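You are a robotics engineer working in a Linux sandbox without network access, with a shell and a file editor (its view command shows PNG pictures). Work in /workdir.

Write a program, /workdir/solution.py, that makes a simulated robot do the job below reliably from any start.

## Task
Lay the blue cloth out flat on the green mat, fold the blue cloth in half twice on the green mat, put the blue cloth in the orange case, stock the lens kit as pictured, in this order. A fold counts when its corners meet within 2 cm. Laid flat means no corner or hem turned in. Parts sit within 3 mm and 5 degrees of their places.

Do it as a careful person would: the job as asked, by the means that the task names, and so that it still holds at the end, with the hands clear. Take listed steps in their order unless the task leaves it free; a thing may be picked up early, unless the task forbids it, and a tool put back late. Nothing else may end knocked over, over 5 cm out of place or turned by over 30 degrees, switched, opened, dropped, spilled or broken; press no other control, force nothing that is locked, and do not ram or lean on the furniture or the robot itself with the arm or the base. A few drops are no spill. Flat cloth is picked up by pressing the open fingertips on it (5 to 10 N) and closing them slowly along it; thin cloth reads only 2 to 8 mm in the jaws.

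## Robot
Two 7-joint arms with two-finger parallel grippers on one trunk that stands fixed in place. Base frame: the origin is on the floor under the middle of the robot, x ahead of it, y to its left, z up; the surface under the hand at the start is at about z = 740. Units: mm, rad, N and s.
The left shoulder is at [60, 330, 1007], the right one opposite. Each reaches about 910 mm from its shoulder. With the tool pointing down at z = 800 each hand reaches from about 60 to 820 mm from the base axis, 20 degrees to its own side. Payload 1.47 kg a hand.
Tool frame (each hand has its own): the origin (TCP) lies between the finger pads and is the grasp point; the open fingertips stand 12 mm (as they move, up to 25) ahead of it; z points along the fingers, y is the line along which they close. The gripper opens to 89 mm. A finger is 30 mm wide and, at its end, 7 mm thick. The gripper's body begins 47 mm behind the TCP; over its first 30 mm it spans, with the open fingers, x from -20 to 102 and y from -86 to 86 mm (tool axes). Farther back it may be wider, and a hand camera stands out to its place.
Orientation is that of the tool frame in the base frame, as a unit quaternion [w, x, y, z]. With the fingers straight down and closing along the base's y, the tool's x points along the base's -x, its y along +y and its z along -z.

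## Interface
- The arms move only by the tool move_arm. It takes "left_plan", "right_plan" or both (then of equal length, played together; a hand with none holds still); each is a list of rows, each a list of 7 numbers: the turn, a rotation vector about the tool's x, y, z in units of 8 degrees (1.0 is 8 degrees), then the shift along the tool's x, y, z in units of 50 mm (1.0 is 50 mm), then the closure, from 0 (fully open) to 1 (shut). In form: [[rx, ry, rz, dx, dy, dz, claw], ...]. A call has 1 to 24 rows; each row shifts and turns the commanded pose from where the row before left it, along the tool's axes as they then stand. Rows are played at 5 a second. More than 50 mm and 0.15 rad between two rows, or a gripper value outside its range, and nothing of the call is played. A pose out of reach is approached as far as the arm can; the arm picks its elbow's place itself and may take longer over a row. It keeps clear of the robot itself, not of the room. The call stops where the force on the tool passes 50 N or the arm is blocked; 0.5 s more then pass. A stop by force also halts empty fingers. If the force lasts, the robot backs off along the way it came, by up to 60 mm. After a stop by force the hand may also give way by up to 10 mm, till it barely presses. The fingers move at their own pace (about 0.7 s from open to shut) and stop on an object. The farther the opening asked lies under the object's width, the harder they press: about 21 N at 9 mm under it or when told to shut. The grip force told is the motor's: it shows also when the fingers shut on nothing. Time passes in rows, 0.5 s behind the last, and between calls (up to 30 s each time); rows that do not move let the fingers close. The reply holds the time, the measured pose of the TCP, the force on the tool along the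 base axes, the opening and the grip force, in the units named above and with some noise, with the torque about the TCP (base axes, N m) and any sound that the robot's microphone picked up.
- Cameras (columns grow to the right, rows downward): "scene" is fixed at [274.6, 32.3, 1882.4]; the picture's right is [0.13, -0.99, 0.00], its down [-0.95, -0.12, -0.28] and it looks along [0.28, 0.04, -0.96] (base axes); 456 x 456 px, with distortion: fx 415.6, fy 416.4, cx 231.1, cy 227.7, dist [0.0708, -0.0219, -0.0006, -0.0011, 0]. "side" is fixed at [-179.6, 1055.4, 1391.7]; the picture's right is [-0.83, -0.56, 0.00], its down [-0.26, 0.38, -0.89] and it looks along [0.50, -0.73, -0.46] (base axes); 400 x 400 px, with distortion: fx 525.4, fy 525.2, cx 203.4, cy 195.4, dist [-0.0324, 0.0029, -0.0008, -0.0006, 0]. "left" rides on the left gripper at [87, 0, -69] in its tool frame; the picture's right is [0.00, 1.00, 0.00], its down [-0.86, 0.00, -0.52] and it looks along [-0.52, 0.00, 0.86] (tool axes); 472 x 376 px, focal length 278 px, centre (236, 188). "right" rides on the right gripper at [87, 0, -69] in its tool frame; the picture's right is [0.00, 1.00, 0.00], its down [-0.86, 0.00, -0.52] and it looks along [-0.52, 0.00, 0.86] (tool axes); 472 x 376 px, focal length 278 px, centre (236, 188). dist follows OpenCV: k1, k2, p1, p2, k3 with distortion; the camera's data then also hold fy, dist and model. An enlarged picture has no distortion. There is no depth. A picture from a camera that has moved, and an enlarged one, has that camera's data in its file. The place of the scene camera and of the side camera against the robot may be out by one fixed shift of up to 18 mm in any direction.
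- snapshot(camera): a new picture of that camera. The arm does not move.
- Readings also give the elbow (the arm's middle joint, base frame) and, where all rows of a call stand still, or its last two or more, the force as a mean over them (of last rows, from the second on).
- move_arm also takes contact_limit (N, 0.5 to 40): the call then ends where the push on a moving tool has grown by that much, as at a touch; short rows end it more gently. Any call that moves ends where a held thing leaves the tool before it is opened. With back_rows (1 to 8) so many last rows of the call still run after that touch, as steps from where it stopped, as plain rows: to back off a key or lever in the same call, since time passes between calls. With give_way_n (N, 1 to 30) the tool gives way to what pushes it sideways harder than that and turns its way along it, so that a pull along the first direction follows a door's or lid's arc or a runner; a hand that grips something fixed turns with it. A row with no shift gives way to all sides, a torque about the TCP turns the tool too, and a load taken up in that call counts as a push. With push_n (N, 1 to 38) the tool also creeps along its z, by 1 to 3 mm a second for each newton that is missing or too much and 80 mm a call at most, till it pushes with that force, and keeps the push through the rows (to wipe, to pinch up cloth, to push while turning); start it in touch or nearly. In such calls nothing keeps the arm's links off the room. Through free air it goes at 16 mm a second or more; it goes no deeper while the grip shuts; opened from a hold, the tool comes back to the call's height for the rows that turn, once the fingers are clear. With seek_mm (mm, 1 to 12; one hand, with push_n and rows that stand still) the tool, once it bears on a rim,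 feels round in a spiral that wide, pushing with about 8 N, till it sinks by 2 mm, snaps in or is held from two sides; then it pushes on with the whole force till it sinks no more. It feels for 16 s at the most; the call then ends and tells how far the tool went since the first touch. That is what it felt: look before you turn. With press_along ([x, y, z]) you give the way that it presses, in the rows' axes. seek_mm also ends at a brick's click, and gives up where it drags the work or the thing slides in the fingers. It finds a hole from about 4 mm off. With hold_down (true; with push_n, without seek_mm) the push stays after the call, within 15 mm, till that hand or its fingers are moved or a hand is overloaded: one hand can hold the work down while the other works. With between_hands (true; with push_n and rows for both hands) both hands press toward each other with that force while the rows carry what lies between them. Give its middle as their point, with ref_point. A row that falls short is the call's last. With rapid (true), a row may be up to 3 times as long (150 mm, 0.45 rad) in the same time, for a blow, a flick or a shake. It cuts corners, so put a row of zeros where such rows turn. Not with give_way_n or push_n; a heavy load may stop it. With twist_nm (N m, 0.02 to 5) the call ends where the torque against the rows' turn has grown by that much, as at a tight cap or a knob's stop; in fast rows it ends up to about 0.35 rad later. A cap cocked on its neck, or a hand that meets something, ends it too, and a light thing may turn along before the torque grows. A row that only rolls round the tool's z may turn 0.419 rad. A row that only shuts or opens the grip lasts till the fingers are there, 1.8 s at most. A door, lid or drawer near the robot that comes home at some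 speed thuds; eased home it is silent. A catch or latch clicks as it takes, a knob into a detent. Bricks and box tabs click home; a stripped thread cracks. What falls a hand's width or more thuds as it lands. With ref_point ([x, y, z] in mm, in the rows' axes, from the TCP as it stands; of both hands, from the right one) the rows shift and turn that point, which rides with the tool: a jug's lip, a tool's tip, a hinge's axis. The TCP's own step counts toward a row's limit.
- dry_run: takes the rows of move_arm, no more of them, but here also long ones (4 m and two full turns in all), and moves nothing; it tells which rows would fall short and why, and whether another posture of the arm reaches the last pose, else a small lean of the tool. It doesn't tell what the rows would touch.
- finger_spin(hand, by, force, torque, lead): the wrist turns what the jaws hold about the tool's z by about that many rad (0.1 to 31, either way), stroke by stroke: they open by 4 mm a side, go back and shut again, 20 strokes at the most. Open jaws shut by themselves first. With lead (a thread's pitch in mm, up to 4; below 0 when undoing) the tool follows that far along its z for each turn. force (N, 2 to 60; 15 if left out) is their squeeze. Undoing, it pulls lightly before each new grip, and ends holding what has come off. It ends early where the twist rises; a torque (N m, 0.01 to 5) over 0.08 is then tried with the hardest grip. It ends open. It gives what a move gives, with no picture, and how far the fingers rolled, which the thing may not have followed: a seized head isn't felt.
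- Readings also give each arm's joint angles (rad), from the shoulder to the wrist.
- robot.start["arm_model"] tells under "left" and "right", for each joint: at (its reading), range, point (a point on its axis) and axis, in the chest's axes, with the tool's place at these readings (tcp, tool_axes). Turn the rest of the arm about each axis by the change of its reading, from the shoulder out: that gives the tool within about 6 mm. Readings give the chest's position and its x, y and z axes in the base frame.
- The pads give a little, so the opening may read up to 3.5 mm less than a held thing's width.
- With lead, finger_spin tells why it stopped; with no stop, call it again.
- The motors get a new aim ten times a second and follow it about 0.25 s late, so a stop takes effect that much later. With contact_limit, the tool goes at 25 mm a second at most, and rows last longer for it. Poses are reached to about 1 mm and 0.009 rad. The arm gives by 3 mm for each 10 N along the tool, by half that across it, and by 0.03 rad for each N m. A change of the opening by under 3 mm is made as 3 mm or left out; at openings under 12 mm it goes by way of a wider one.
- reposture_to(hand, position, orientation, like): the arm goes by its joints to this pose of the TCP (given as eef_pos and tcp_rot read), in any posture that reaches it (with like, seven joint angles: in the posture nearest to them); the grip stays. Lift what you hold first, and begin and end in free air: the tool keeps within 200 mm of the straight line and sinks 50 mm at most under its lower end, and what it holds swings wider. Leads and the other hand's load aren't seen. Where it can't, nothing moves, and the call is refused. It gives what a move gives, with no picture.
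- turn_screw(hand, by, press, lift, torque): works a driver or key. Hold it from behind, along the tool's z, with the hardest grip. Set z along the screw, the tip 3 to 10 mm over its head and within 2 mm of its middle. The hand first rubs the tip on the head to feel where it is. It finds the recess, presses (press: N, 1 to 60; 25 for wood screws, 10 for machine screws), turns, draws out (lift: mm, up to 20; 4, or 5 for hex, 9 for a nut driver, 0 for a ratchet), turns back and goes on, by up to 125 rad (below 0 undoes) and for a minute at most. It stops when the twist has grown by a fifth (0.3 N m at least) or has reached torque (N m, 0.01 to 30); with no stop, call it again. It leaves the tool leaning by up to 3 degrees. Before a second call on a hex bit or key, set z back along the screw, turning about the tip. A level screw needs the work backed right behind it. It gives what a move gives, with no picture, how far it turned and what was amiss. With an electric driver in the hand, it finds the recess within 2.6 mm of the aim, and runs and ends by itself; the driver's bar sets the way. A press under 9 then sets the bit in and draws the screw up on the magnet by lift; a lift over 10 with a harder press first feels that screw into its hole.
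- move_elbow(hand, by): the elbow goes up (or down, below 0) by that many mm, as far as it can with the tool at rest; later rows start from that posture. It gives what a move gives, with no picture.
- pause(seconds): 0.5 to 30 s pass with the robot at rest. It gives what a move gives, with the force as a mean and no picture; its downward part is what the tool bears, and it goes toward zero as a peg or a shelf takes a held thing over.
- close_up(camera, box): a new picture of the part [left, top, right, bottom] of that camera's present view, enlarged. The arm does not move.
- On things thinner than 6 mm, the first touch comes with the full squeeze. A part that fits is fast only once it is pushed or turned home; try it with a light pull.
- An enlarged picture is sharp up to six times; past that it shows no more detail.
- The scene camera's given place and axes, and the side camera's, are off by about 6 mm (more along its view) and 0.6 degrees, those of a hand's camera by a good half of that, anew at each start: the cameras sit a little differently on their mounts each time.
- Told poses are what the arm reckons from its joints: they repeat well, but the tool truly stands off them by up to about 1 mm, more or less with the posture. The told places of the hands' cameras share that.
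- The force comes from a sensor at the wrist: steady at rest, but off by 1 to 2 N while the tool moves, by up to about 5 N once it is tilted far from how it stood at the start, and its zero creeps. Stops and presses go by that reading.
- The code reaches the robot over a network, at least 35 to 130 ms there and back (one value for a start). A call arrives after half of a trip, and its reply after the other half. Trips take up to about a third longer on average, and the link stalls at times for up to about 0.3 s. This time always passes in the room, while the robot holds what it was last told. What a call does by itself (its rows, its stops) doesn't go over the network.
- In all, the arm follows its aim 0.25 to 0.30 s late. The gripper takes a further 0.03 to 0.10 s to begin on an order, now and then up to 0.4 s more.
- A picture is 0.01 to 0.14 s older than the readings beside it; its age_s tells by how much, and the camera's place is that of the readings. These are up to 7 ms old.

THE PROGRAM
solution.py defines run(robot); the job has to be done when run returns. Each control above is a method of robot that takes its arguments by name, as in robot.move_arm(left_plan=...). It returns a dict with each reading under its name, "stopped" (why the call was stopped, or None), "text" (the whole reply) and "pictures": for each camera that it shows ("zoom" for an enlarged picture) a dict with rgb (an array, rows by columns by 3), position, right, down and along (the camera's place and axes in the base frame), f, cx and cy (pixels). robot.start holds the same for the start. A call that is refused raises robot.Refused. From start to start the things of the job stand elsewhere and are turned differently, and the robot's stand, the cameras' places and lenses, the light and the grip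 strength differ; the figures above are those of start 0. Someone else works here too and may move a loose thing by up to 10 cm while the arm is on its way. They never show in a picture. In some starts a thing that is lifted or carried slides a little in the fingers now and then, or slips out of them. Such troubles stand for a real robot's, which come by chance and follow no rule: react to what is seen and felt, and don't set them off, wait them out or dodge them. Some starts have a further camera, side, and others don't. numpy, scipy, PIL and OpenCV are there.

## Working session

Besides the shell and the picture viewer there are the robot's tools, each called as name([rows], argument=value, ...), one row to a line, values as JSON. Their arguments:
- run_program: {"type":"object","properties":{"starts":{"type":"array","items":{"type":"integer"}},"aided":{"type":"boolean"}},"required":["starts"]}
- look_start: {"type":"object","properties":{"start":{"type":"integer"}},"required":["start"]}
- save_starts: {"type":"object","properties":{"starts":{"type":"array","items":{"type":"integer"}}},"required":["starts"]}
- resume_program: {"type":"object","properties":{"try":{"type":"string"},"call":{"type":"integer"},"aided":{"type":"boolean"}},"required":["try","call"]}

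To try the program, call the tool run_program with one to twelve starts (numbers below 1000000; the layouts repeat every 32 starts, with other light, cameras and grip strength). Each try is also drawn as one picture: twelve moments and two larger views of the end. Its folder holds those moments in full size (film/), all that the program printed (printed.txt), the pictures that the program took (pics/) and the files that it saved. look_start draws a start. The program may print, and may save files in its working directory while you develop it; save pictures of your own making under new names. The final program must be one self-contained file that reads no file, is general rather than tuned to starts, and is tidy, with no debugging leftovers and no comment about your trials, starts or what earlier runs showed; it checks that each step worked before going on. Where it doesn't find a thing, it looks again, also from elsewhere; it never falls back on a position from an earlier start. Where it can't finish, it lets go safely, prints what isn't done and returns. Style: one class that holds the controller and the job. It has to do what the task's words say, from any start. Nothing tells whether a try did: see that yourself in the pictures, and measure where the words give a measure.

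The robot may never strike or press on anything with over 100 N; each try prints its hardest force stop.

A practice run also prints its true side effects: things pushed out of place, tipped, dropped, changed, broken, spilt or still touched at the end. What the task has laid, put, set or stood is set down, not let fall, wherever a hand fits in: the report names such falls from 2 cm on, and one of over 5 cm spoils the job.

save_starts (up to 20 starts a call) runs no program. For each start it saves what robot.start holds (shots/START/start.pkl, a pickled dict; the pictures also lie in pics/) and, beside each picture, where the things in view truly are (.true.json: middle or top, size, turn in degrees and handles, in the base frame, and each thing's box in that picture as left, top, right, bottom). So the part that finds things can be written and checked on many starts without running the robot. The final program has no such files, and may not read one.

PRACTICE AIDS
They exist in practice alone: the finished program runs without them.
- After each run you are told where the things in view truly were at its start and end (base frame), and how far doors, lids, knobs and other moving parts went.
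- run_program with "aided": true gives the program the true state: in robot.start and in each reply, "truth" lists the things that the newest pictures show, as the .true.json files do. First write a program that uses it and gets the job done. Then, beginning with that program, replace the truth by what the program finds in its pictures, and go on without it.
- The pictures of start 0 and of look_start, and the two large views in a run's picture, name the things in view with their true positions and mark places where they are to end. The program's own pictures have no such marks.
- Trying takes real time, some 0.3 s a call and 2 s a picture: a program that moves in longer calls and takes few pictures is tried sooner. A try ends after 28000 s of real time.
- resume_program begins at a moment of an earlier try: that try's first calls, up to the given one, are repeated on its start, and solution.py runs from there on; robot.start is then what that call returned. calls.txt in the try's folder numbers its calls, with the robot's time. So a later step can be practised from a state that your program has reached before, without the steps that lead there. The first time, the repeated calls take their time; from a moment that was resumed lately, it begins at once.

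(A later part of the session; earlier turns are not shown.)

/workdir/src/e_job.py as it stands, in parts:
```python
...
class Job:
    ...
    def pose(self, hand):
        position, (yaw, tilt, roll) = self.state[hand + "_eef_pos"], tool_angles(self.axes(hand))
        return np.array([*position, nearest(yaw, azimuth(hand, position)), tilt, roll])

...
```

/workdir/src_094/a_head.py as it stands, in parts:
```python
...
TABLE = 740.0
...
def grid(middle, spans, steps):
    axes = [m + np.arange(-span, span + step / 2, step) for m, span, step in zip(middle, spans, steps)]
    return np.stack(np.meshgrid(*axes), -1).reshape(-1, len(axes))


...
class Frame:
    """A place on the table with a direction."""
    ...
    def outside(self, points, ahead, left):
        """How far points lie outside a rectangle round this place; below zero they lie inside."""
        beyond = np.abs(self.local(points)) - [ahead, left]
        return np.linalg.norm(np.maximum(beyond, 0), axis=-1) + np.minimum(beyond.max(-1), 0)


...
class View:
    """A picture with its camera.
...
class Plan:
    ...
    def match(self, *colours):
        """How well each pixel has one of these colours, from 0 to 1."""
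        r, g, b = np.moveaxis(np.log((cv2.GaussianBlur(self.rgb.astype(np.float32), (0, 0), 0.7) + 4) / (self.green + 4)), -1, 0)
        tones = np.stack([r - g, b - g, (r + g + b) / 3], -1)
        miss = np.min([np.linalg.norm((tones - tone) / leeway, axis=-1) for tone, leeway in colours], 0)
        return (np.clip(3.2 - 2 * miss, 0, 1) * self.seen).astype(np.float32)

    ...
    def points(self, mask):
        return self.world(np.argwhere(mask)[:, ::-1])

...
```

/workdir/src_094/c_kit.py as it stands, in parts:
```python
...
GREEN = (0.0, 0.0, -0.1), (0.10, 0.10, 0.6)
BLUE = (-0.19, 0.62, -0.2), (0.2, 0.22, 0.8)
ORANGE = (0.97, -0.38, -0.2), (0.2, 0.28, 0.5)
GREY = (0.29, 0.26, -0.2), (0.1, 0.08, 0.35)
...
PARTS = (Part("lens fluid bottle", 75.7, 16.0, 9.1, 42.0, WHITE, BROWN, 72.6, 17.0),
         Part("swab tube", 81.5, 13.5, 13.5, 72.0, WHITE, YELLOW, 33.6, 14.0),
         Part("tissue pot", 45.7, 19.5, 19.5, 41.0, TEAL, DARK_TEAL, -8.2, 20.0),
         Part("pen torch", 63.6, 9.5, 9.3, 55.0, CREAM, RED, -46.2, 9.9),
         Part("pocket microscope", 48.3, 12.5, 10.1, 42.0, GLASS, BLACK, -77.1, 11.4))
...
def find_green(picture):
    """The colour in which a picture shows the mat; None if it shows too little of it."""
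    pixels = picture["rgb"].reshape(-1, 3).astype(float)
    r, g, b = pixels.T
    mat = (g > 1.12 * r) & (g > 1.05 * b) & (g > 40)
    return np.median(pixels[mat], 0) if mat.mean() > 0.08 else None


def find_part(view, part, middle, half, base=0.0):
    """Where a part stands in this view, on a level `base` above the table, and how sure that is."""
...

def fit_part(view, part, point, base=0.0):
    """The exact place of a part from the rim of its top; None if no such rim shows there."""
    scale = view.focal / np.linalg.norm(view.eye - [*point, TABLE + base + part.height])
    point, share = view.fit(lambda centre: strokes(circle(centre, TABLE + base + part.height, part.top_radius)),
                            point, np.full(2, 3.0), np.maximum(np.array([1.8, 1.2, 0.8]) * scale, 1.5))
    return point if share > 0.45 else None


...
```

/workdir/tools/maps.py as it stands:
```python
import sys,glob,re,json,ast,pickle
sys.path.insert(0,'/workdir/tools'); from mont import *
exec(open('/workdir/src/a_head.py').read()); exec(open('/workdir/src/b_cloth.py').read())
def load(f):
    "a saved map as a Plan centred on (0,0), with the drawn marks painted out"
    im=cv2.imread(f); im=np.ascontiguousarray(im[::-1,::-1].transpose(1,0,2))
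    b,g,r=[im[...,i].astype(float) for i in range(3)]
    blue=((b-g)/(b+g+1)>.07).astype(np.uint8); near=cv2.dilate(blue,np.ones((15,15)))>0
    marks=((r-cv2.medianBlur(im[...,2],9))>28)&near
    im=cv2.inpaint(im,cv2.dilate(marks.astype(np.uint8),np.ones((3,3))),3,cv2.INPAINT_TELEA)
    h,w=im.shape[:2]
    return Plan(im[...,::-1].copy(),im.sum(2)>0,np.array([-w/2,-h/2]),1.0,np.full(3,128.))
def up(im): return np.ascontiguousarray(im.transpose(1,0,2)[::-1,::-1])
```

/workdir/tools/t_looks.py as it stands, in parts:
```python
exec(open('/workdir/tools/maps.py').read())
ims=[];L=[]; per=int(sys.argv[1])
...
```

```bash
cd /workdir && python3 - <<'E'
p='src/c_kit.py'; s=open(p).read()
a=s.index('def fit_part')
s=s[:a]+'''def find_fallen(view, part, middle, half, base=0.0):
    """Where a part lies on its side in this view, along which line, and how sure that is."""
    plan = view.plan(middle, np.add(half, 50), TABLE + base + part.radius, 1.5)
    body, ground = plan.match(part.body), plan.match(GREEN, ORANGE, GREY, BLUE)
    solid = np.maximum(plan.seen - ground, body)
    offsets, finds = grid((0, 0), (54, 54), (1.5, 1.5)).reshape(73, 73, 2), []
    for angle in range(0, 180, 6):
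        beyond = Frame(np.zeros(2), angle).outside(offsets, part.height / 2, part.radius)
        inner, outer = ((zone / zone.sum()).astype(np.float32) for zone in (beyond < -1, (beyond > 2) & (beyond < 9)))
        score = (cv2.filter2D(solid, -1, inner) + cv2.filter2D(ground - body, -1, outer)
                 + np.minimum(cv2.filter2D(body, -1, inner) / 0.25, 1)) / 3
        finds.append((Frame(plan.points(score == score.max())[0], angle), float(score.max())))
    return max(finds, key=lambda found: found[1])


'''+s[a:]
open(p,'w').write(s)
E
cat > tools/t_fall.py <<'E'
exec(open('/workdir/tools/maps.py').read()); exec(open('/workdir/src/c_kit.py').read())
def pic(f):
    J=json.load(open(f.replace('.png','.json'))); J['rgb']=cv2.imread(f)[...,::-1].copy()
    for k in('position','right','down','along'): J[k]=np.array(J[k])
    return J
import time
for f,k,c in (('095_start44/pics/058_right',4,(475,-233)),('095_start44/pics/062_right',4,(475,-233)),('095_start43/pics/075_right',4,(436,-137)),('095_start43/pics/079_right',4,(436,-137)),('095_start43/pics/082_right',4,(436,-137)),('094_start23/pics/048_right',2,(419,-330))):
    p=pic('runs/%s.png'%f); v=View(p,green=find_green(p)); t=time.time()
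    print(f,c,[(part.name[:8],np.round(F.centre).tolist(),F.angle,round(s,2),round(find_part(v,part,(560,-200),(200,300))[1],2)) for part in PARTS for F,s in [find_fallen(v,part,(560,-200),(200,300))]],round(time.time()-t,1))
E
cat runs/095_start44/pics/058_right.json | head -c 400; echo; python3 tools/t_fall.py
```

```text
{"position": [503.6, -128.6, 963.5], "right": [0.4125, -0.911, 0.0057], "down": [-0.781, -0.3505, 0.517], "along": [-0.469, -0.2177, -0.856], "f": 278.5, "cx": 236.0, "cy": 188.0, "age_s": 0.034}
095_start44/pics/058_right (475, -233) [('lens flu', [361.0, -358.0], 60, 0.64, 0.94), ('swab tub', [415.0, -403.0], 60, 0.52, 0.55), ('tissue p', [426.0, -382.0], 60, 0.8, 0.84), ('pen torc', [414.0, -324.0], 66, 0.95, 1.06), ('pocket m', [476.0, -235.0], 126, 0.81, 0.01)] 8.5
095_start44/pics/062_right (475, -233) [('lens flu', [484.0, -415.0], 102, 0.83, 1.33), ('swab tub', [463.0, -505.0], 96, 0.87, 1.27), ('tissue p', [418.0, -404.0], 72, 0.97, 1.43), ('pen torc', [703.0, -438.0], 6, 0.86, 0.64), ('pocket m', [332.0, -488.0], 96, 0.78, 0.01)] 8.7
095_start43/pics/075_right (436, -137) [('lens flu', [450.0, -230.0], 72, 0.66, 0.51), ('swab tub', [526.0, -252.0], 78, 0.85, 0.5), ('tissue p', [517.0, -170.0], 84, 0.92, 1.45), ('pen torc', [454.0, -234.0], 72, 0.88, 0.16), ('pocket m', [454.0, -220.0], 42, 0.82, 0.04)] 8.6
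095_start43/pics/079_right (436, -137) [('lens flu', [541.0, -324.0], 132, 0.83, 1.4), ('swab tub', [535.0, -238.0], 174, 0.58, 1.29), ('tissue p', [518.0, -156.0], 48, 0.97, 1.44), ('pen torc', [636.0, -280.0], 174, 0.85, 0.85), ('pocket m', [436.0, -134.0], 72, 0.89, 0.0)] 8.7
095_start43/pics/082_right (436, -137) [('lens flu', [538.0, -328.0], 108, 0.9, 1.29), ('swab tub', [535.0, -254.0], 108, 0.93, 1.37), ('tissue p', [520.0, -160.0], 102, 0.95, 1.43), ('pen torc', [458.0, -228.0], 96, 0.94, 1.4), ('pocket m', [438.0, -136.0], 72, 0.93, 0.05)] 8.7
094_start23/pics/048_right (419, -330) [('lens flu', [385.0, -188.0], 18, 0.69, 1.42), ('swab tub', [528.0, -364.0], 120, 0.77, 1.43), ('tissue p', [416.0, -326.0], 78, 0.95, 0.84), ('pen torc', [619.0, 14.0], 54, 0.96, 1.38), ('pocket m', [338.0, 8.0], 168, 0.72, 1.16)] 8.8
```

```bash
cd /workdir; ls; wc -l src/*.py tools/*.py; cat src/a_head.py
```

```text
exp.py
pics
runs
shots
solution.py
src
src_077
src_089
src_092
src_094
start0
tools
view
   318 src/a_head.py
   192 src/b_cloth.py
   141 src/c_kit.py
   154 src/e_job.py
   157 src/f_look.py
   169 src/g_parts.py
   311 src/h_cloth.py
   186 src/i_fold.py
   111 tools/base.py
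     7 tools/cm.py
    11 tools/data.py
   127 tools/dev.py
    44 tools/exp_book_edge.py
    37 tools/exp_collect.py
    27 tools/exp_drop.py
    21 tools/exp_edgegrab.py
    17 tools/exp_fold1_edge.py
    15 tools/exp_fold1_over.py
    23 tools/exp_fold2_drape.py
     4 tools/exp_full.py
    20 tools/exp_kit.py
    28 tools/exp_tab.py
    20 tools/kin.py
    27 tools/layouts.py
    63 tools/lib.py
    13 tools/maps.py
    19 tools/mont.py
   168 tools/old_lib.py
    21 tools/t_area.py
    53 tools/t_bundle.py
     8 tools/t_c.py
     8 tools/t_case.py
    33 tools/t_col.py
    19 tools/t_drawn.py
     9 tools/t_fall.py
    27 tools/t_finger.py
    18 tools/t_flat.py
    16 tools/t_hem.py
    11 tools/t_hem2.py
    22 tools/t_hole.py
    16 tools/t_kit.py
    12 tools/t_looks.py
    25 tools/t_plan.py
    13 tools/t_r.py
    15 tools/t_regrip.py
    27 tools/t_regrip2.py
    28 tools/t_regrip3.py
    25 tools/t_room.py
    20 tools/t_slide.py
    14 tools/t_unf.py
    14 tools/t_w.py
    10 tools/t_work.py
    17 tools/vis.py
  2911 total
"""Lay the cloth flat, fold it twice, put it in the case and stock the lens kit.

Lengths are in mm and angles in degrees, in the robot's base frame. A hand's pose is the array
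[x, y, z, yaw, tilt, roll]: yaw is the bearing of the tool's x axis (the camera's side), tilt leans
the fingers toward that side, and roll leans them to the left of it.
"""
from dataclasses import dataclass

import cv2
import numpy as np
from scipy.interpolate import CubicHermiteSpline
from scipy.ndimage import gaussian_filter1d, map_coordinates
from scipy.optimize import least_squares
from scipy.spatial import KDTree
from scipy.spatial.transform import Rotation

HANDS = ("left", "right")
SIDE = {"left": 1, "right": -1}
SHOULDER = {"left": np.array([60.0, 330.0, 1007.0]), "right": np.array([60.0, -330.0, 1007.0])}
CAMERA_IN_TOOL = np.array([87.0, 0.0, -69.0])
CAMERA_AXES = Rotation.from_euler("ZX", [90, -31.2], degrees=True).as_matrix()
FULL_OPENING = 89.0
TABLE = 740.0
CLOTH_SIDE = 300.0
HEM_LENGTH = 293.0
TRAIL = 114.0
NEAR, FAR = -1, 1


class Trouble(Exception):
    """A step did not work out."""


# ---------------------------------------------------------------------------------- geometry

def unit(v):
    return np.asarray(v, float) / np.linalg.norm(v)


def heading(angle):
    return np.array([np.cos(np.radians(angle)), np.sin(np.radians(angle))])


def bearing(v):
    return float(np.degrees(np.arctan2(v[1], v[0])))


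def nearest(angle, target, period=360.0):
    """The angle that is equivalent to `angle` and nearest to `target`."""
    return target + (angle - target + period / 2) % period - period / 2


def perp(v):
    return np.array([-v[1], v[0]])


def dist(a, b):
    return float(np.linalg.norm(np.asarray(a)[:2] - np.asarray(b)[:2]))


def gaps(points, others):
    """The distance from each point to the nearest of the others."""
    return KDTree(others).query(points)[0]


def grid(middle, spans, steps):
    axes = [m + np.arange(-span, span + step / 2, step) for m, span, step in zip(middle, spans, steps)]
    return np.stack(np.meshgrid(*axes), -1).reshape(-1, len(axes))


def border(polygon, count):
    """That many points along each side of a polygon."""
    return np.concatenate([np.linspace(a, b, count, endpoint=False) for a, b in zip(polygon, np.roll(polygon, -1, 0))])


@dataclass
class Frame:
    """A place on the table with a direction."""
    centre: np.ndarray
    angle: float

    @property
    def ahead(self):
        return heading(self.angle)

    @property
    def left(self):
        return heading(self.angle + 90)

    def at(self, ahead, left):
        return self.centre + np.multiply.outer(ahead, self.ahead) + np.multiply.outer(left, self.left)

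    def local(self, points):
        return (np.asarray(points, float)[..., :2] - self.centre) @ np.column_stack([self.ahead, self.left])

    def corners(self, ahead, left):
        return np.array([self.at(i * ahead, j * left) for i, j in ((-1, -1), (1, -1), (1, 1), (-1, 1))])

    def outside(self, points, ahead, left):
        """How far points lie outside a rectangle round this place; below zero they lie inside."""
        beyond = np.abs(self.local(points)) - [ahead, left]
        return np.linalg.norm(np.maximum(beyond, 0), axis=-1) + np.minimum(beyond.max(-1), 0)


def trailing(start, goal):
    """The places through which a hitch takes what trails behind it from one place to another without a skid."""
    tails = [place.at(-TRAIL, 0) for place in (start, goal)]
    track = CubicHermiteSpline([0, 1], tails, [0.8 * dist(*tails) * place.ahead for place in (start, goal)])
    places = [start]
    for share in np.linspace(0, 1, 400):
        angle = nearest(bearing(track(share, 1)), places[-1].angle)
        place = Frame(track(share) + TRAIL * heading(angle), angle)
        if dist(place.centre, places[-1].centre) > 11 or share == 1:
            places.append(place)
    return places


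def azimuth(hand, point):
    return bearing(np.asarray(point)[:2] - SHOULDER[hand][:2])


def tool_axes(yaw, tilt, roll=0.0):
    return Rotation.from_euler("ZXY", [yaw, roll, -tilt], degrees=True).as_matrix() * [1, -1, -1]


def tool_angles(axes):
    yaw, roll, pitch = Rotation.from_matrix(axes * [1, -1, -1]).as_euler("ZXY", degrees=True)
    return yaw, -pitch, roll


def tip_in_tool(tilt):
    """Where the shut fingertips pinch: a leaning finger stands on its heel."""
    return np.array([-12.0 * np.clip(tilt / 8.0, -1, 1), 0.0, 25.0])


def tip_pose(point, height, yaw, tilt=0.0, roll=0.0):
    """The pose that puts the shut fingertips `height` above a point of the table."""
    tip = np.array([point[0], point[1], TABLE + height])
    return np.array([*(tip - tool_axes(yaw, tilt, roll) @ tip_in_tool(tilt)), yaw, tilt, roll])


def grip_pose(point, height, yaw, tilt):
    """The pose that puts the middle of the pads `height` above a point of the table."""
    return np.array([*([point[0], point[1], TABLE + height] - 13.0 * tool_axes(yaw, tilt)[:, 2]), yaw, tilt, 0.0])


def rolled_pose(point, height, facing, lean, turn):
    """The pose for shut fingertips that lean toward `facing` and are rolled about themselves by `turn`."""
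    axes = tool_axes(facing, lean) @ Rotation.from_euler("z", -turn, degrees=True).as_matrix()
    return np.array([*([point[0], point[1], TABLE + height] - 25.0 * axes[:, 2]), *tool_angles(axes)])


def lifted(pose, height):
    return pose + [0, 0, height, 0, 0, 0]


def tip_of(pose):
    return pose[:3] + tool_axes(*pose[3:]) @ tip_in_tool(pose[4])


def camera_pose(point, height, yaw, tilt):
    """The pose that puts the hand's camera `height` above a point of the table."""
    eye = np.array([point[0], point[1], TABLE + height])
    return np.array([*(eye - tool_axes(yaw, tilt) @ CAMERA_IN_TOOL), yaw, tilt, 0.0])


def reach_margin(hand, pose):
    """How much farther the arm could stretch at this pose."""
    z = tool_axes(*pose[3:])[:, 2]
    flange = pose[:3] - 247.0 * z - SHOULDER[hand]
    along = flange @ z
    return 649.0 - np.hypot(np.linalg.norm(flange - along * z) - 76.0, along)


def within_reach(hand, pose):
    """A pose with the same fingertips, leant away from the shoulder if the reach asks for it."""
    tip, outward = tip_of(pose), heading(azimuth(hand, pose) - pose[3])
    for _ in range(14):
        if reach_margin(hand, pose) > 10:
            break
        pose = tip_pose(tip, tip[2] - TABLE, pose[3], *(pose[4:] + 2 * outward))
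    return pose


# ---------------------------------------------------------------------------------- pictures

class View:
    """A picture with its camera.

    `mount` is the camera's true shift and turn from its told place, in its own axes, and `green`
    is the colour in which it sees the mat.
    """

    def __init__(self, picture, mount=np.zeros(6), green=np.full(3, 128.0)):
        self.rgb, self.green = picture["rgb"], green
        axes = Rotation.from_matrix(np.column_stack([picture["right"], picture["down"], picture["along"]]))
        self.eye = picture["position"] + axes.apply(mount[:3])
        self.axes = (axes * Rotation.from_rotvec(mount[3:], degrees=True)).as_matrix()
        self.focal = float(picture["f"])
        self.centre = np.array([picture["cx"], picture["cy"]], float) - 0.5

    def project(self, points):
        local = (np.asarray(points, float) - self.eye) @ self.axes
        return local[..., :2] / np.maximum(local[..., 2:], 1.0) * self.focal + self.centre

    def on_level(self, pixels, z):
        """Where the rays through these pixels meet the level z."""
        flat = (np.asarray(pixels, float) - self.centre) / self.focal
        rays = np.concatenate([flat, np.ones_like(flat[..., :1])], -1) @ self.axes.T
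        return self.eye[:2] + rays[..., :2] * (z - self.eye[2]) / np.minimum(rays[..., 2:], -1e-3)

    def shows(self, pixels):
        return ((pixels >= 1) & (pixels <= np.array(self.rgb.shape[1::-1]) - 2)).all(-1)

    def plan(self, middle, half, z=TABLE + 1, step=1.0):
        """The picture redrawn as a map of the level z."""
        origin = np.round(np.asarray(middle)[:2] - half)
        xs, ys = (o + np.arange(0, 2 * h, step) for o, h in zip(origin, np.broadcast_to(half, 2)))
        x, y = np.meshgrid(xs, ys)
        pixels = self.project(np.stack([x, y, np.full_like(x, z)], -1)).astype(np.float32)
        rgb = cv2.remap(self.rgb, pixels[..., 0], pixels[..., 1], cv2.INTER_LINEAR)
        return Plan(rgb, self.shows(pixels), origin, step, self.green)

    def likeliest(self, outlines):
        """The index of the outline whose strokes have most contrast across them."""
        middles, normals = crossings(self.project(outlines))
        light = np.log(cv2.GaussianBlur(self.rgb.astype(np.float32), (0, 0), 0.8) + 8)
        contrast = np.abs(sample(light, middles + 3 * normals) - sample(light, middles - 3 * normals)).mean(-1)
        return np.argmax(np.minimum(contrast, 0.7).mean(1))

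    def fit(self, outline, guess, spread, reaches):
        """Adjust the parameters of an outline till its strokes lie on edges of the picture.

        Returns the parameters and the share of the strokes in view that found an edge.
        """
        image, found = cv2.GaussianBlur(self.rgb.astype(np.float32), (0, 0), 0.8), np.array(guess, float)
        for reach in reaches:
            middles, normals = crossings(self.project(outline(found)))
            offsets = np.arange(-reach, reach + 0.1, 0.125)
            probes = middles[:, None] + offsets[:, None] * normals[:, None]
            change = np.linalg.norm(sample(image, probes + normals[:, None]) - sample(image, probes - normals[:, None]), axis=2)
            best = np.argmax(gaussian_filter1d(change, 3, axis=1) * (1 - 0.3 * (offsets / reach) ** 2), 1)
            edges, seen = middles + offsets[best, None] * normals, self.shows(middles)
            weights = seen * np.clip(change.max(1) / 12 - 0.3, 0, 1)

            def misses(parameters):
                return ((self.project(outline(parameters)).mean(1) - edges) * normals).sum(1)

            found = least_squares(lambda parameters: np.r_[weights * misses(parameters) / (reach / 5), (parameters - guess) / spread],
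                                  found, loss="cauchy", x_scale=spread).x
        return found, ((np.abs(misses(found)) < reach / 2) & (weights > 0.2)).sum() / max(seen.sum(), 1)


def sample(image, pixels):
    """The picture's values at pixels of any shape."""
    layers = np.moveaxis(np.atleast_3d(image), -1, 0)
    return np.stack([map_coordinates(layer, [pixels[..., 1], pixels[..., 0]], order=1, mode="nearest") for layer in layers], -1)


def strokes(points):
    return np.stack([points[:-1], points[1:]], 1)


def crossings(ends):
    """The middles of strokes in a picture, and the directions across them."""
    normals = (ends[..., 1, :] - ends[..., 0, :]) @ [[0, 1], [-1, 0]]
    return ends.mean(-2), normals / np.linalg.norm(normals, axis=-1, keepdims=True)


def circle(centre, z, radius, count=48):
    rim = np.asarray(centre)[:2] + radius * heading(np.linspace(0, 360, count + 1)).T
    return np.column_stack([rim, np.full(count + 1, z)])


@dataclass
class Plan:
    """A map of a level: columns run along x and rows along y."""
    rgb: np.ndarray
    seen: np.ndarray
    origin: np.ndarray
    step: float
    green: np.ndarray

    def match(self, *colours):
        """How well each pixel has one of these colours, from 0 to 1."""
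        r, g, b = np.moveaxis(np.log((cv2.GaussianBlur(self.rgb.astype(np.float32), (0, 0), 0.7) + 4) / (self.green + 4)), -1, 0)
        tones = np.stack([r - g, b - g, (r + g + b) / 3], -1)
        miss = np.min([np.linalg.norm((tones - tone) / leeway, axis=-1) for tone, leeway in colours], 0)
        return (np.clip(3.2 - 2 * miss, 0, 1) * self.seen).astype(np.float32)

    def mean_round(self, layer, outer, inner=-1.0):
        """The mean of a layer over a disc or a ring round each pixel."""
        span = np.arange(-int(outer / self.step), int(outer / self.step) + 1) * self.step
        radius = np.hypot(*np.meshgrid(span, span))
        kernel = ((radius <= outer) & (radius > inner)).astype(np.float32)
        return cv2.filter2D(layer, -1, kernel / kernel.sum())

    def patches(self, mask, least):
        """The connected patches of a mask that cover at least that area, largest first."""
        count, labels, stats, _ = cv2.connectedComponentsWithStats(mask.astype(np.uint8))
        return [labels == label for label in 1 + np.argsort(-stats[1:, 4]) if stats[label, 4] * self.step ** 2 >= least]

    def points(self, mask):
        return self.world(np.argwhere(mask)[:, ::-1])

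    def inside(self, polygon):
        corners = np.round(self.pixels(polygon)).astype(np.int32)
        return cv2.fillPoly(np.zeros(self.seen.shape, np.uint8), [corners], 1) > 0

    def world(self, pixels):
        return self.origin + self.step * np.asarray(pixels, float)

    def pixels(self, points):
        return (np.asarray(points, float)[..., :2] - self.origin) / self.step

    def sample(self, layer, points):
        at = np.round(self.pixels(points)).astype(int)
        return layer[np.clip(at[..., 1], 0, layer.shape[0] - 1), np.clip(at[..., 0], 0, layer.shape[1] - 1)]
```

```bash
cd /workdir; cat src/c_kit.py src/e_job.py
```

```text
# ---------------------------------------------------------------------------------- the kit

# Colours against that of the mat: the logarithms of red/green, blue/green and brightness, and their leeway.
GREEN = (0.0, 0.0, -0.1), (0.10, 0.10, 0.6)
BLUE = (-0.19, 0.62, -0.2), (0.2, 0.22, 0.8)
ORANGE = (0.97, -0.38, -0.2), (0.2, 0.28, 0.5)
GREY = (0.29, 0.26, -0.2), (0.1, 0.08, 0.35)
WHITE = (0.32, 0.20, 0.62), (0.08, 0.06, 0.33)
CREAM = (0.33, 0.09, 0.58), (0.08, 0.06, 0.33)
GLASS = (0.15, 0.24, 0.48), (0.08, 0.07, 0.33)
TEAL = (-0.48, 0.23, -0.07), (0.22, 0.10, 0.33)
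DARK_TEAL = (-0.5, 0.13, -0.7), (0.28, 0.13, 0.6)
BROWN = (0.48, -0.2, -0.9), (0.25, 0.22, 0.5)
YELLOW = (0.43, -0.8, -0.4), (0.14, 0.38, 0.6)
RED = (1.0, -0.03, -0.9), (0.3, 0.17, 0.5)
BLACK = (0.15, 0.1, -1.4), (0.2, 0.2, 0.4)

CASE_HALF = (140.0, 100.0)
CASE_FLOOR = 4.0
FOAM_TOP = 24.5
COMPARTMENT = -38.5
HOLE_ROW = 98.2
CARRY = 100.0


@dataclass(frozen=True)
class Part:
    """A round part that stands upright, and its hole in the foam."""
    name: str
    height: float
    radius: float
    top_radius: float
    grip_height: float
    top: tuple
    body: tuple
    hole: float
    hole_radius: float


PARTS = (Part("lens fluid bottle", 75.7, 16.0, 9.1, 42.0, WHITE, BROWN, 72.6, 17.0),
         Part("swab tube", 81.5, 13.5, 13.5, 72.0, WHITE, YELLOW, 33.6, 14.0),
         Part("tissue pot", 45.7, 19.5, 19.5, 41.0, TEAL, DARK_TEAL, -8.2, 20.0),
         Part("pen torch", 63.6, 9.5, 9.3, 55.0, CREAM, RED, -46.2, 9.9),
         Part("pocket microscope", 48.3, 12.5, 10.1, 42.0, GLASS, BLACK, -77.1, 11.4))


def find_mount(picture):
    """How a hand's camera truly sits, from the outline of the open fingers; None if that does not show."""
    edges = [((15.3, 51.9, 8), (15.3, 51.9, -4)), ((15.3, 47.2, 10.3), (15.3, 50.9, 10.3)),
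             ((11, 44.35, 10.45), (-11, 44.35, 10.45)), ((-14.15, 44.35, 6), (-14.15, 44.35, -18))]
    fingers = np.concatenate([strokes(np.linspace(*edge, 14) * [1, side, 1]) for edge in edges for side in (1, -1)])
    fingers, view = (fingers - CAMERA_IN_TOOL) @ CAMERA_AXES, View(picture)

    def outline(mount):
        return view.eye + (fingers - mount[:3]) @ Rotation.from_rotvec(mount[3:], degrees=True).as_matrix() @ view.axes.T

    shifts = grid([0, 0, 0], [13.5, 13.5, 12], [1.5, 1.5, 3])
    shift = shifts[view.likeliest(view.eye + (fingers[::3] - shifts[:, None, None]) @ view.axes.T)]
    mount, share = view.fit(outline, np.r_[shift, 0, 0, 0], np.repeat([5, 0.2], 3), (6, 4, 2.5, 2))
    return mount if share > 0.7 else None


def find_green(picture):
    """The colour in which a picture shows the mat; None if it shows too little of it."""
    pixels = picture["rgb"].reshape(-1, 3).astype(float)
    r, g, b = pixels.T
    mat = (g > 1.12 * r) & (g > 1.05 * b) & (g > 40)
    return np.median(pixels[mat], 0) if mat.mean() > 0.08 else None


def find_part(view, part, middle, half, base=0.0):
    """Where a part stands in this view, on a level `base` above the table, and how sure that is."""
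    step = 1.0 if np.max(half) < 200 else 1.5
    top = view.plan(middle, half, TABLE + base + part.height, step)
    foot = view.plan(middle, half, TABLE + base + 22, step)
    like_top = top.match(part.top)
    filled = top.mean_round(like_top, 0.8 * part.top_radius)
    body = np.clip(foot.mean_round(foot.match(part.body), part.radius + 2) / 0.2, 0, 1)
    score = filled * (1 + 0.5 * body) - top.mean_round(like_top, part.top_radius + 4, part.top_radius + 1)
    score = cv2.GaussianBlur(score, (0, 0), 1.0)
    return top.points(score == score.max())[0], float(score.max())


def find_fallen(view, part, middle, half, base=0.0):
    """Where a part lies on its side in this view, along which line, and how sure that is."""
    plan = view.plan(middle, np.add(half, 50), TABLE + base + part.radius, 1.5)
    body, ground = plan.match(part.body), plan.match(GREEN, ORANGE, GREY, BLUE)
    solid = np.maximum(plan.seen - ground, body)
    offsets, finds = grid((0, 0), (54, 54), (1.5, 1.5)).reshape(73, 73, 2), []
    for angle in range(0, 180, 6):
        beyond = Frame(np.zeros(2), angle).outside(offsets, part.height / 2, part.radius)
        inner, outer = ((zone / zone.sum()).astype(np.float32) for zone in (beyond < -1, (beyond > 2) & (beyond < 9)))
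        score = (cv2.filter2D(solid, -1, inner) + cv2.filter2D(ground - body, -1, outer)
                 + np.minimum(cv2.filter2D(body, -1, inner) / 0.25, 1)) / 3
        finds.append((Frame(plan.points(score == score.max())[0], angle), float(score.max())))
    return max(finds, key=lambda found: found[1])


def fit_part(view, part, point, base=0.0):
    """The exact place of a part from the rim of its top; None if no such rim shows there."""
    scale = view.focal / np.linalg.norm(view.eye - [*point, TABLE + base + part.height])
    point, share = view.fit(lambda centre: strokes(circle(centre, TABLE + base + part.height, part.top_radius)),
                            point, np.full(2, 3.0), np.maximum(np.array([1.8, 1.2, 0.8]) * scale, 1.5))
    return point if share > 0.45 else None


def find_case(view, middle, half):
    """The case's frame, with the foam at its front end, and how sure that is."""
    plan = view.plan(middle, np.add(half, 200), TABLE + FOAM_TOP, 1.5)
    orange, grey = plan.match(ORANGE), plan.match(GREY)
    holes = [np.concatenate([circle((HOLE_ROW, part.hole), 0, part.hole_radius + more, 5)[1:, :2] for part in PARTS]) for more in (-3, 3)]
    signs = [(orange, border(Frame(np.array([COMPARTMENT, 0]), 0).corners(93, 90), 7)),
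             (-orange - grey / 2, border(Frame(np.zeros(2), 0).corners(*np.add(CASE_HALF, 5)), 7)),
             (grey - orange, grid([HOLE_ROW, 0], [33, 88], [66, 22])), (-grey / 2, holes[0]), (grey / 2, holes[1])]
    places, angles, step = grid(middle, np.broadcast_to(half, 2), (9, 9)), np.arange(-180, 180, 6), 9.0
    share = plan.sample(cv2.blur(orange, (130, 130)), places)
    places = places[share >= 0.25 * share.max()]
    for _ in range(3):
        scores = np.zeros((len(angles), len(places)))
        for layer, spots in signs:
            layers = cv2.GaussianBlur(np.dstack([layer, plan.seen.astype(np.float32)]), (0, 0), 0.7 + step / 4)
            for score, angle in zip(scores, angles):
                total, seen = plan.sample(layers, places[:, None] + Frame(np.zeros(2), angle).at(*spots.T)).mean(1).T
                score += total / np.maximum(seen, 0.4)
        angle, place = np.unravel_index(np.argmax(scores), scores.shape)
        case, step = Frame(places[place], float(angles[angle])), step / 3
        places, angles = grid(case.centre, (5 * step, 5 * step), (step, step)), case.angle + np.arange(-5, 6) * step / 1.5
    return case, float(scores.max())


def fit_hole(view, part, point):
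    """The exact place of a part's empty hole, from its rim and the edge of its floor; None if it does not show."""
    rim, floor = (strokes(circle((0, 0), TABLE + level, part.hole_radius)) for level in (FOAM_TOP, CASE_FLOOR))
    through = view.on_level(view.project(floor.mean(1) + [*point, 0]), TABLE + FOAM_TOP)
    edges = np.concatenate([rim, floor[np.linalg.norm(through - point, axis=1) < part.hole_radius - 2]])
    places = grid([*point, 0], [10, 10, 0], [0.8, 0.8, 1])
    guess = places[view.likeliest(edges + places[:, None, None]), :2]
    point, share = view.fit(lambda centre: edges + [*centre, 0], guess, np.full(2, 2.0), (5, 4))
    return point if share > 0.6 else None


# ---------------------------------------------------------------------------------- the job

class Job:
    """Controls the two arms and does the job with them."""

    PARKED = {"left": np.array([400.0, 480.0, 1060.0, 20.0, 0.0, 0.0]), "right": np.array([380.0, -330.0, 1060.0, 20.0, 0.0, 0.0])}
    EASY_POSTURE = [0.0, -0.3, 0.0, 2.0, 0.0, 1.4, 0.0]
    PINCH_SPAN = 50.0
    BUNCHED = 3.4
    BOTH_HEMS = 1.95
    HEM = 9.0
    TOE_LEAN = 33.0
    TOE_SPAN = 80.0
    SLANT = -16.0
    OVERHANG = 24.0
    BITE = 45.0
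    CLOSE = 240.0
    LEAN_APART = {"left": -8.0, "right": 22.0}

    def __init__(self, robot):
        self.robot = robot
        self.state = robot.start
        self.opening = {hand: FULL_OPENING for hand in HANDS}
        self.cameras, self.parts = {}, {}
        self.front = self.right_edge = self.left_edge = self.obstacles = None
        self.case = self.work = self.brink = self.cloth_place = self.spine_side = None
        self.free_side = NEAR
        self.stretched = None
        self.chance = np.random.default_rng(0)

    # ------------------------------------------------------------------------------ moving

    def act(self, control, **arguments):
        reply = getattr(self.robot, control)(**arguments)
        if "left_eef_pos" in reply:
            self.state = reply
        return reply

    def tell(self, text):
        print(text)

    def note(self, *things):
        pass

    def axes(self, hand):
        return Rotation.from_quat(np.roll(self.state[hand + "_tcp_rot"], -1)).as_matrix()

    def pose(self, hand):
        position, (yaw, tilt, roll) = self.state[hand + "_eef_pos"], tool_angles(self.axes(hand))
        return np.array([*position, nearest(yaw, azimuth(hand, position)), tilt, roll])

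    def width(self, hand):
        return self.state[hand + "_width"]

    def row(self, hand, turn=(0, 0, 0), shift=(0, 0, 0)):
        closure = np.clip(1 - self.opening[hand] / FULL_OPENING, 0, 1)
        return [*map(float, np.divide(turn, np.radians(8))), *map(float, np.divide(shift, 50)), float(closure)]

    def play(self, rows, **options):
        """Play the hands' rows together; tell why they were stopped, if they were."""
        for first in range(0, len(next(iter(rows.values()))), 24):
            plans = {hand + "_plan": rows[hand][first:first + 24] for hand in rows}
            stopped = self.act("move_arm", **plans, **options)["stopped"]
            if stopped:
                return stopped
        return None

    def travel(self, ways, step, **options):
        """Take the hands along straight lines through their lists of poses."""
        here = {hand: self.pose(hand) for hand in ways}
        last = {hand: (here[hand][:3], self.axes(hand)) for hand in ways}
        rows = {hand: [] for hand in ways}
        for goals in zip(*ways.values()):
            legs = {hand: goal - here[hand] for hand, goal in zip(ways, goals)}
            count = int(max(max(np.linalg.norm(leg[:3]) / step, np.linalg.norm(leg[3:]) / 7.5) for leg in legs.values())) + 1
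            for hand, leg in legs.items():
                for pose in here[hand] + np.outer(np.arange(1, count + 1) / count, leg):
                    (position, axes), new_axes = last[hand], tool_axes(*pose[3:])
                    turn = Rotation.from_matrix(axes.T @ new_axes).as_rotvec()
                    rows[hand].append(self.row(hand, turn, axes.T @ (pose[:3] - position)))
                    last[hand] = pose[:3], new_axes
                here[hand] = here[hand] + leg
        return self.play(rows, **options)

    def move(self, step=45.0, within=15.0, **ways):
        """Move through free air, and make sure that the hands arrive."""
        ways = {hand: np.atleast_2d(way) for hand, way in ways.items()}
        stopped = self.travel(ways, step)
        if stopped:
            raise Trouble(stopped)
        for hand, way in ways.items():
            if np.linalg.norm(self.pose(hand)[:3] - way[-1, :3]) > within:
                raise Trouble(f"the {hand} hand did not get to {way[-1, :3].round()}")

    def feel(self, hand, pose, force, step=10.0):
        """Move toward a pose until something pushes back; tell whether something did."""
        return self.travel({hand: [pose]}, step, contact_limit=force) is not None

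    def raised(self, hand, height):
        """The hand's pose with its fingertips at least that high above the table."""
        return self.above(hand, self.pose(hand), height)

    @staticmethod
    def above(hand, pose, height):
        """A pose raised to at least that height, and leant outward if the reach asks for it."""
        return within_reach(hand, lifted(pose, max(TABLE + height - tip_of(pose)[2], 0)))

    def way_to(self, hand, pose, height=130.0):
        """Up, across and down to a pose."""
        return [self.raised(hand, height), self.above(hand, pose, height), pose]

    def set_jaws(self, **openings):
        self.opening.update(openings)
        self.play({hand: [self.row(hand)] for hand in openings})

    def step_aside(self, hand):
        """Take a hand up and a little to its own side, as far as it gets."""
        self.travel({hand: [self.pose(hand) + [0, 40 * SIDE[hand], 40, 0, 0, 0]]}, 20)

    def wound_up(self, hand):
        """Whether the arm has worked its way into a posture in which a shoulder joint nears its end."""
        return np.abs(self.state[hand + "_joint angles"])[[0, 2]].max() > 1.8

    def park(self, *hands):
        for hand in hands:
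            try:
                if dist(self.pose(hand), self.PARKED[hand]) > 20:
                    self.move(**{hand: self.way_to(hand, self.PARKED[hand])})
            except Trouble:
                self.take_easy_posture(hand)
            if self.wound_up(hand):
                self.take_easy_posture(hand)

    def take_easy_posture(self, hand):
        """Park an arm in a posture that leaves every joint room to move."""
        pose = self.PARKED[hand]
        orientation = np.roll(Rotation.from_matrix(tool_axes(*pose[3:])).as_quat(), 1)
        self.act("reposture_to", hand=hand, position=pose[:3].tolist(), orientation=orientation.tolist(),
                 like=self.EASY_POSTURE)

    @staticmethod
    def lean_for(hand, yaw, *points, height=0.0):
        """The least tilt with which the hand reaches all these points, and the reach left over."""
        margins = {tilt: min(reach_margin(hand, tip_pose(point, height, yaw, tilt)) for point in points)
                   for tilt in (0, 10, 15, 20, 25, 30, 35, 40, -10, -15, -20)}
        tilt = next((tilt for tilt in margins if margins[tilt] >= 25), max(margins, key=margins.get))
        return tilt, margins[tilt]

    def reaching(self, hand, point, height, yaw):
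        """The pose for the fingertips above a point, leaning as much as the reach asks for."""
        return tip_pose(point, height, yaw, self.lean_for(hand, yaw, point, height=height)[0])
```

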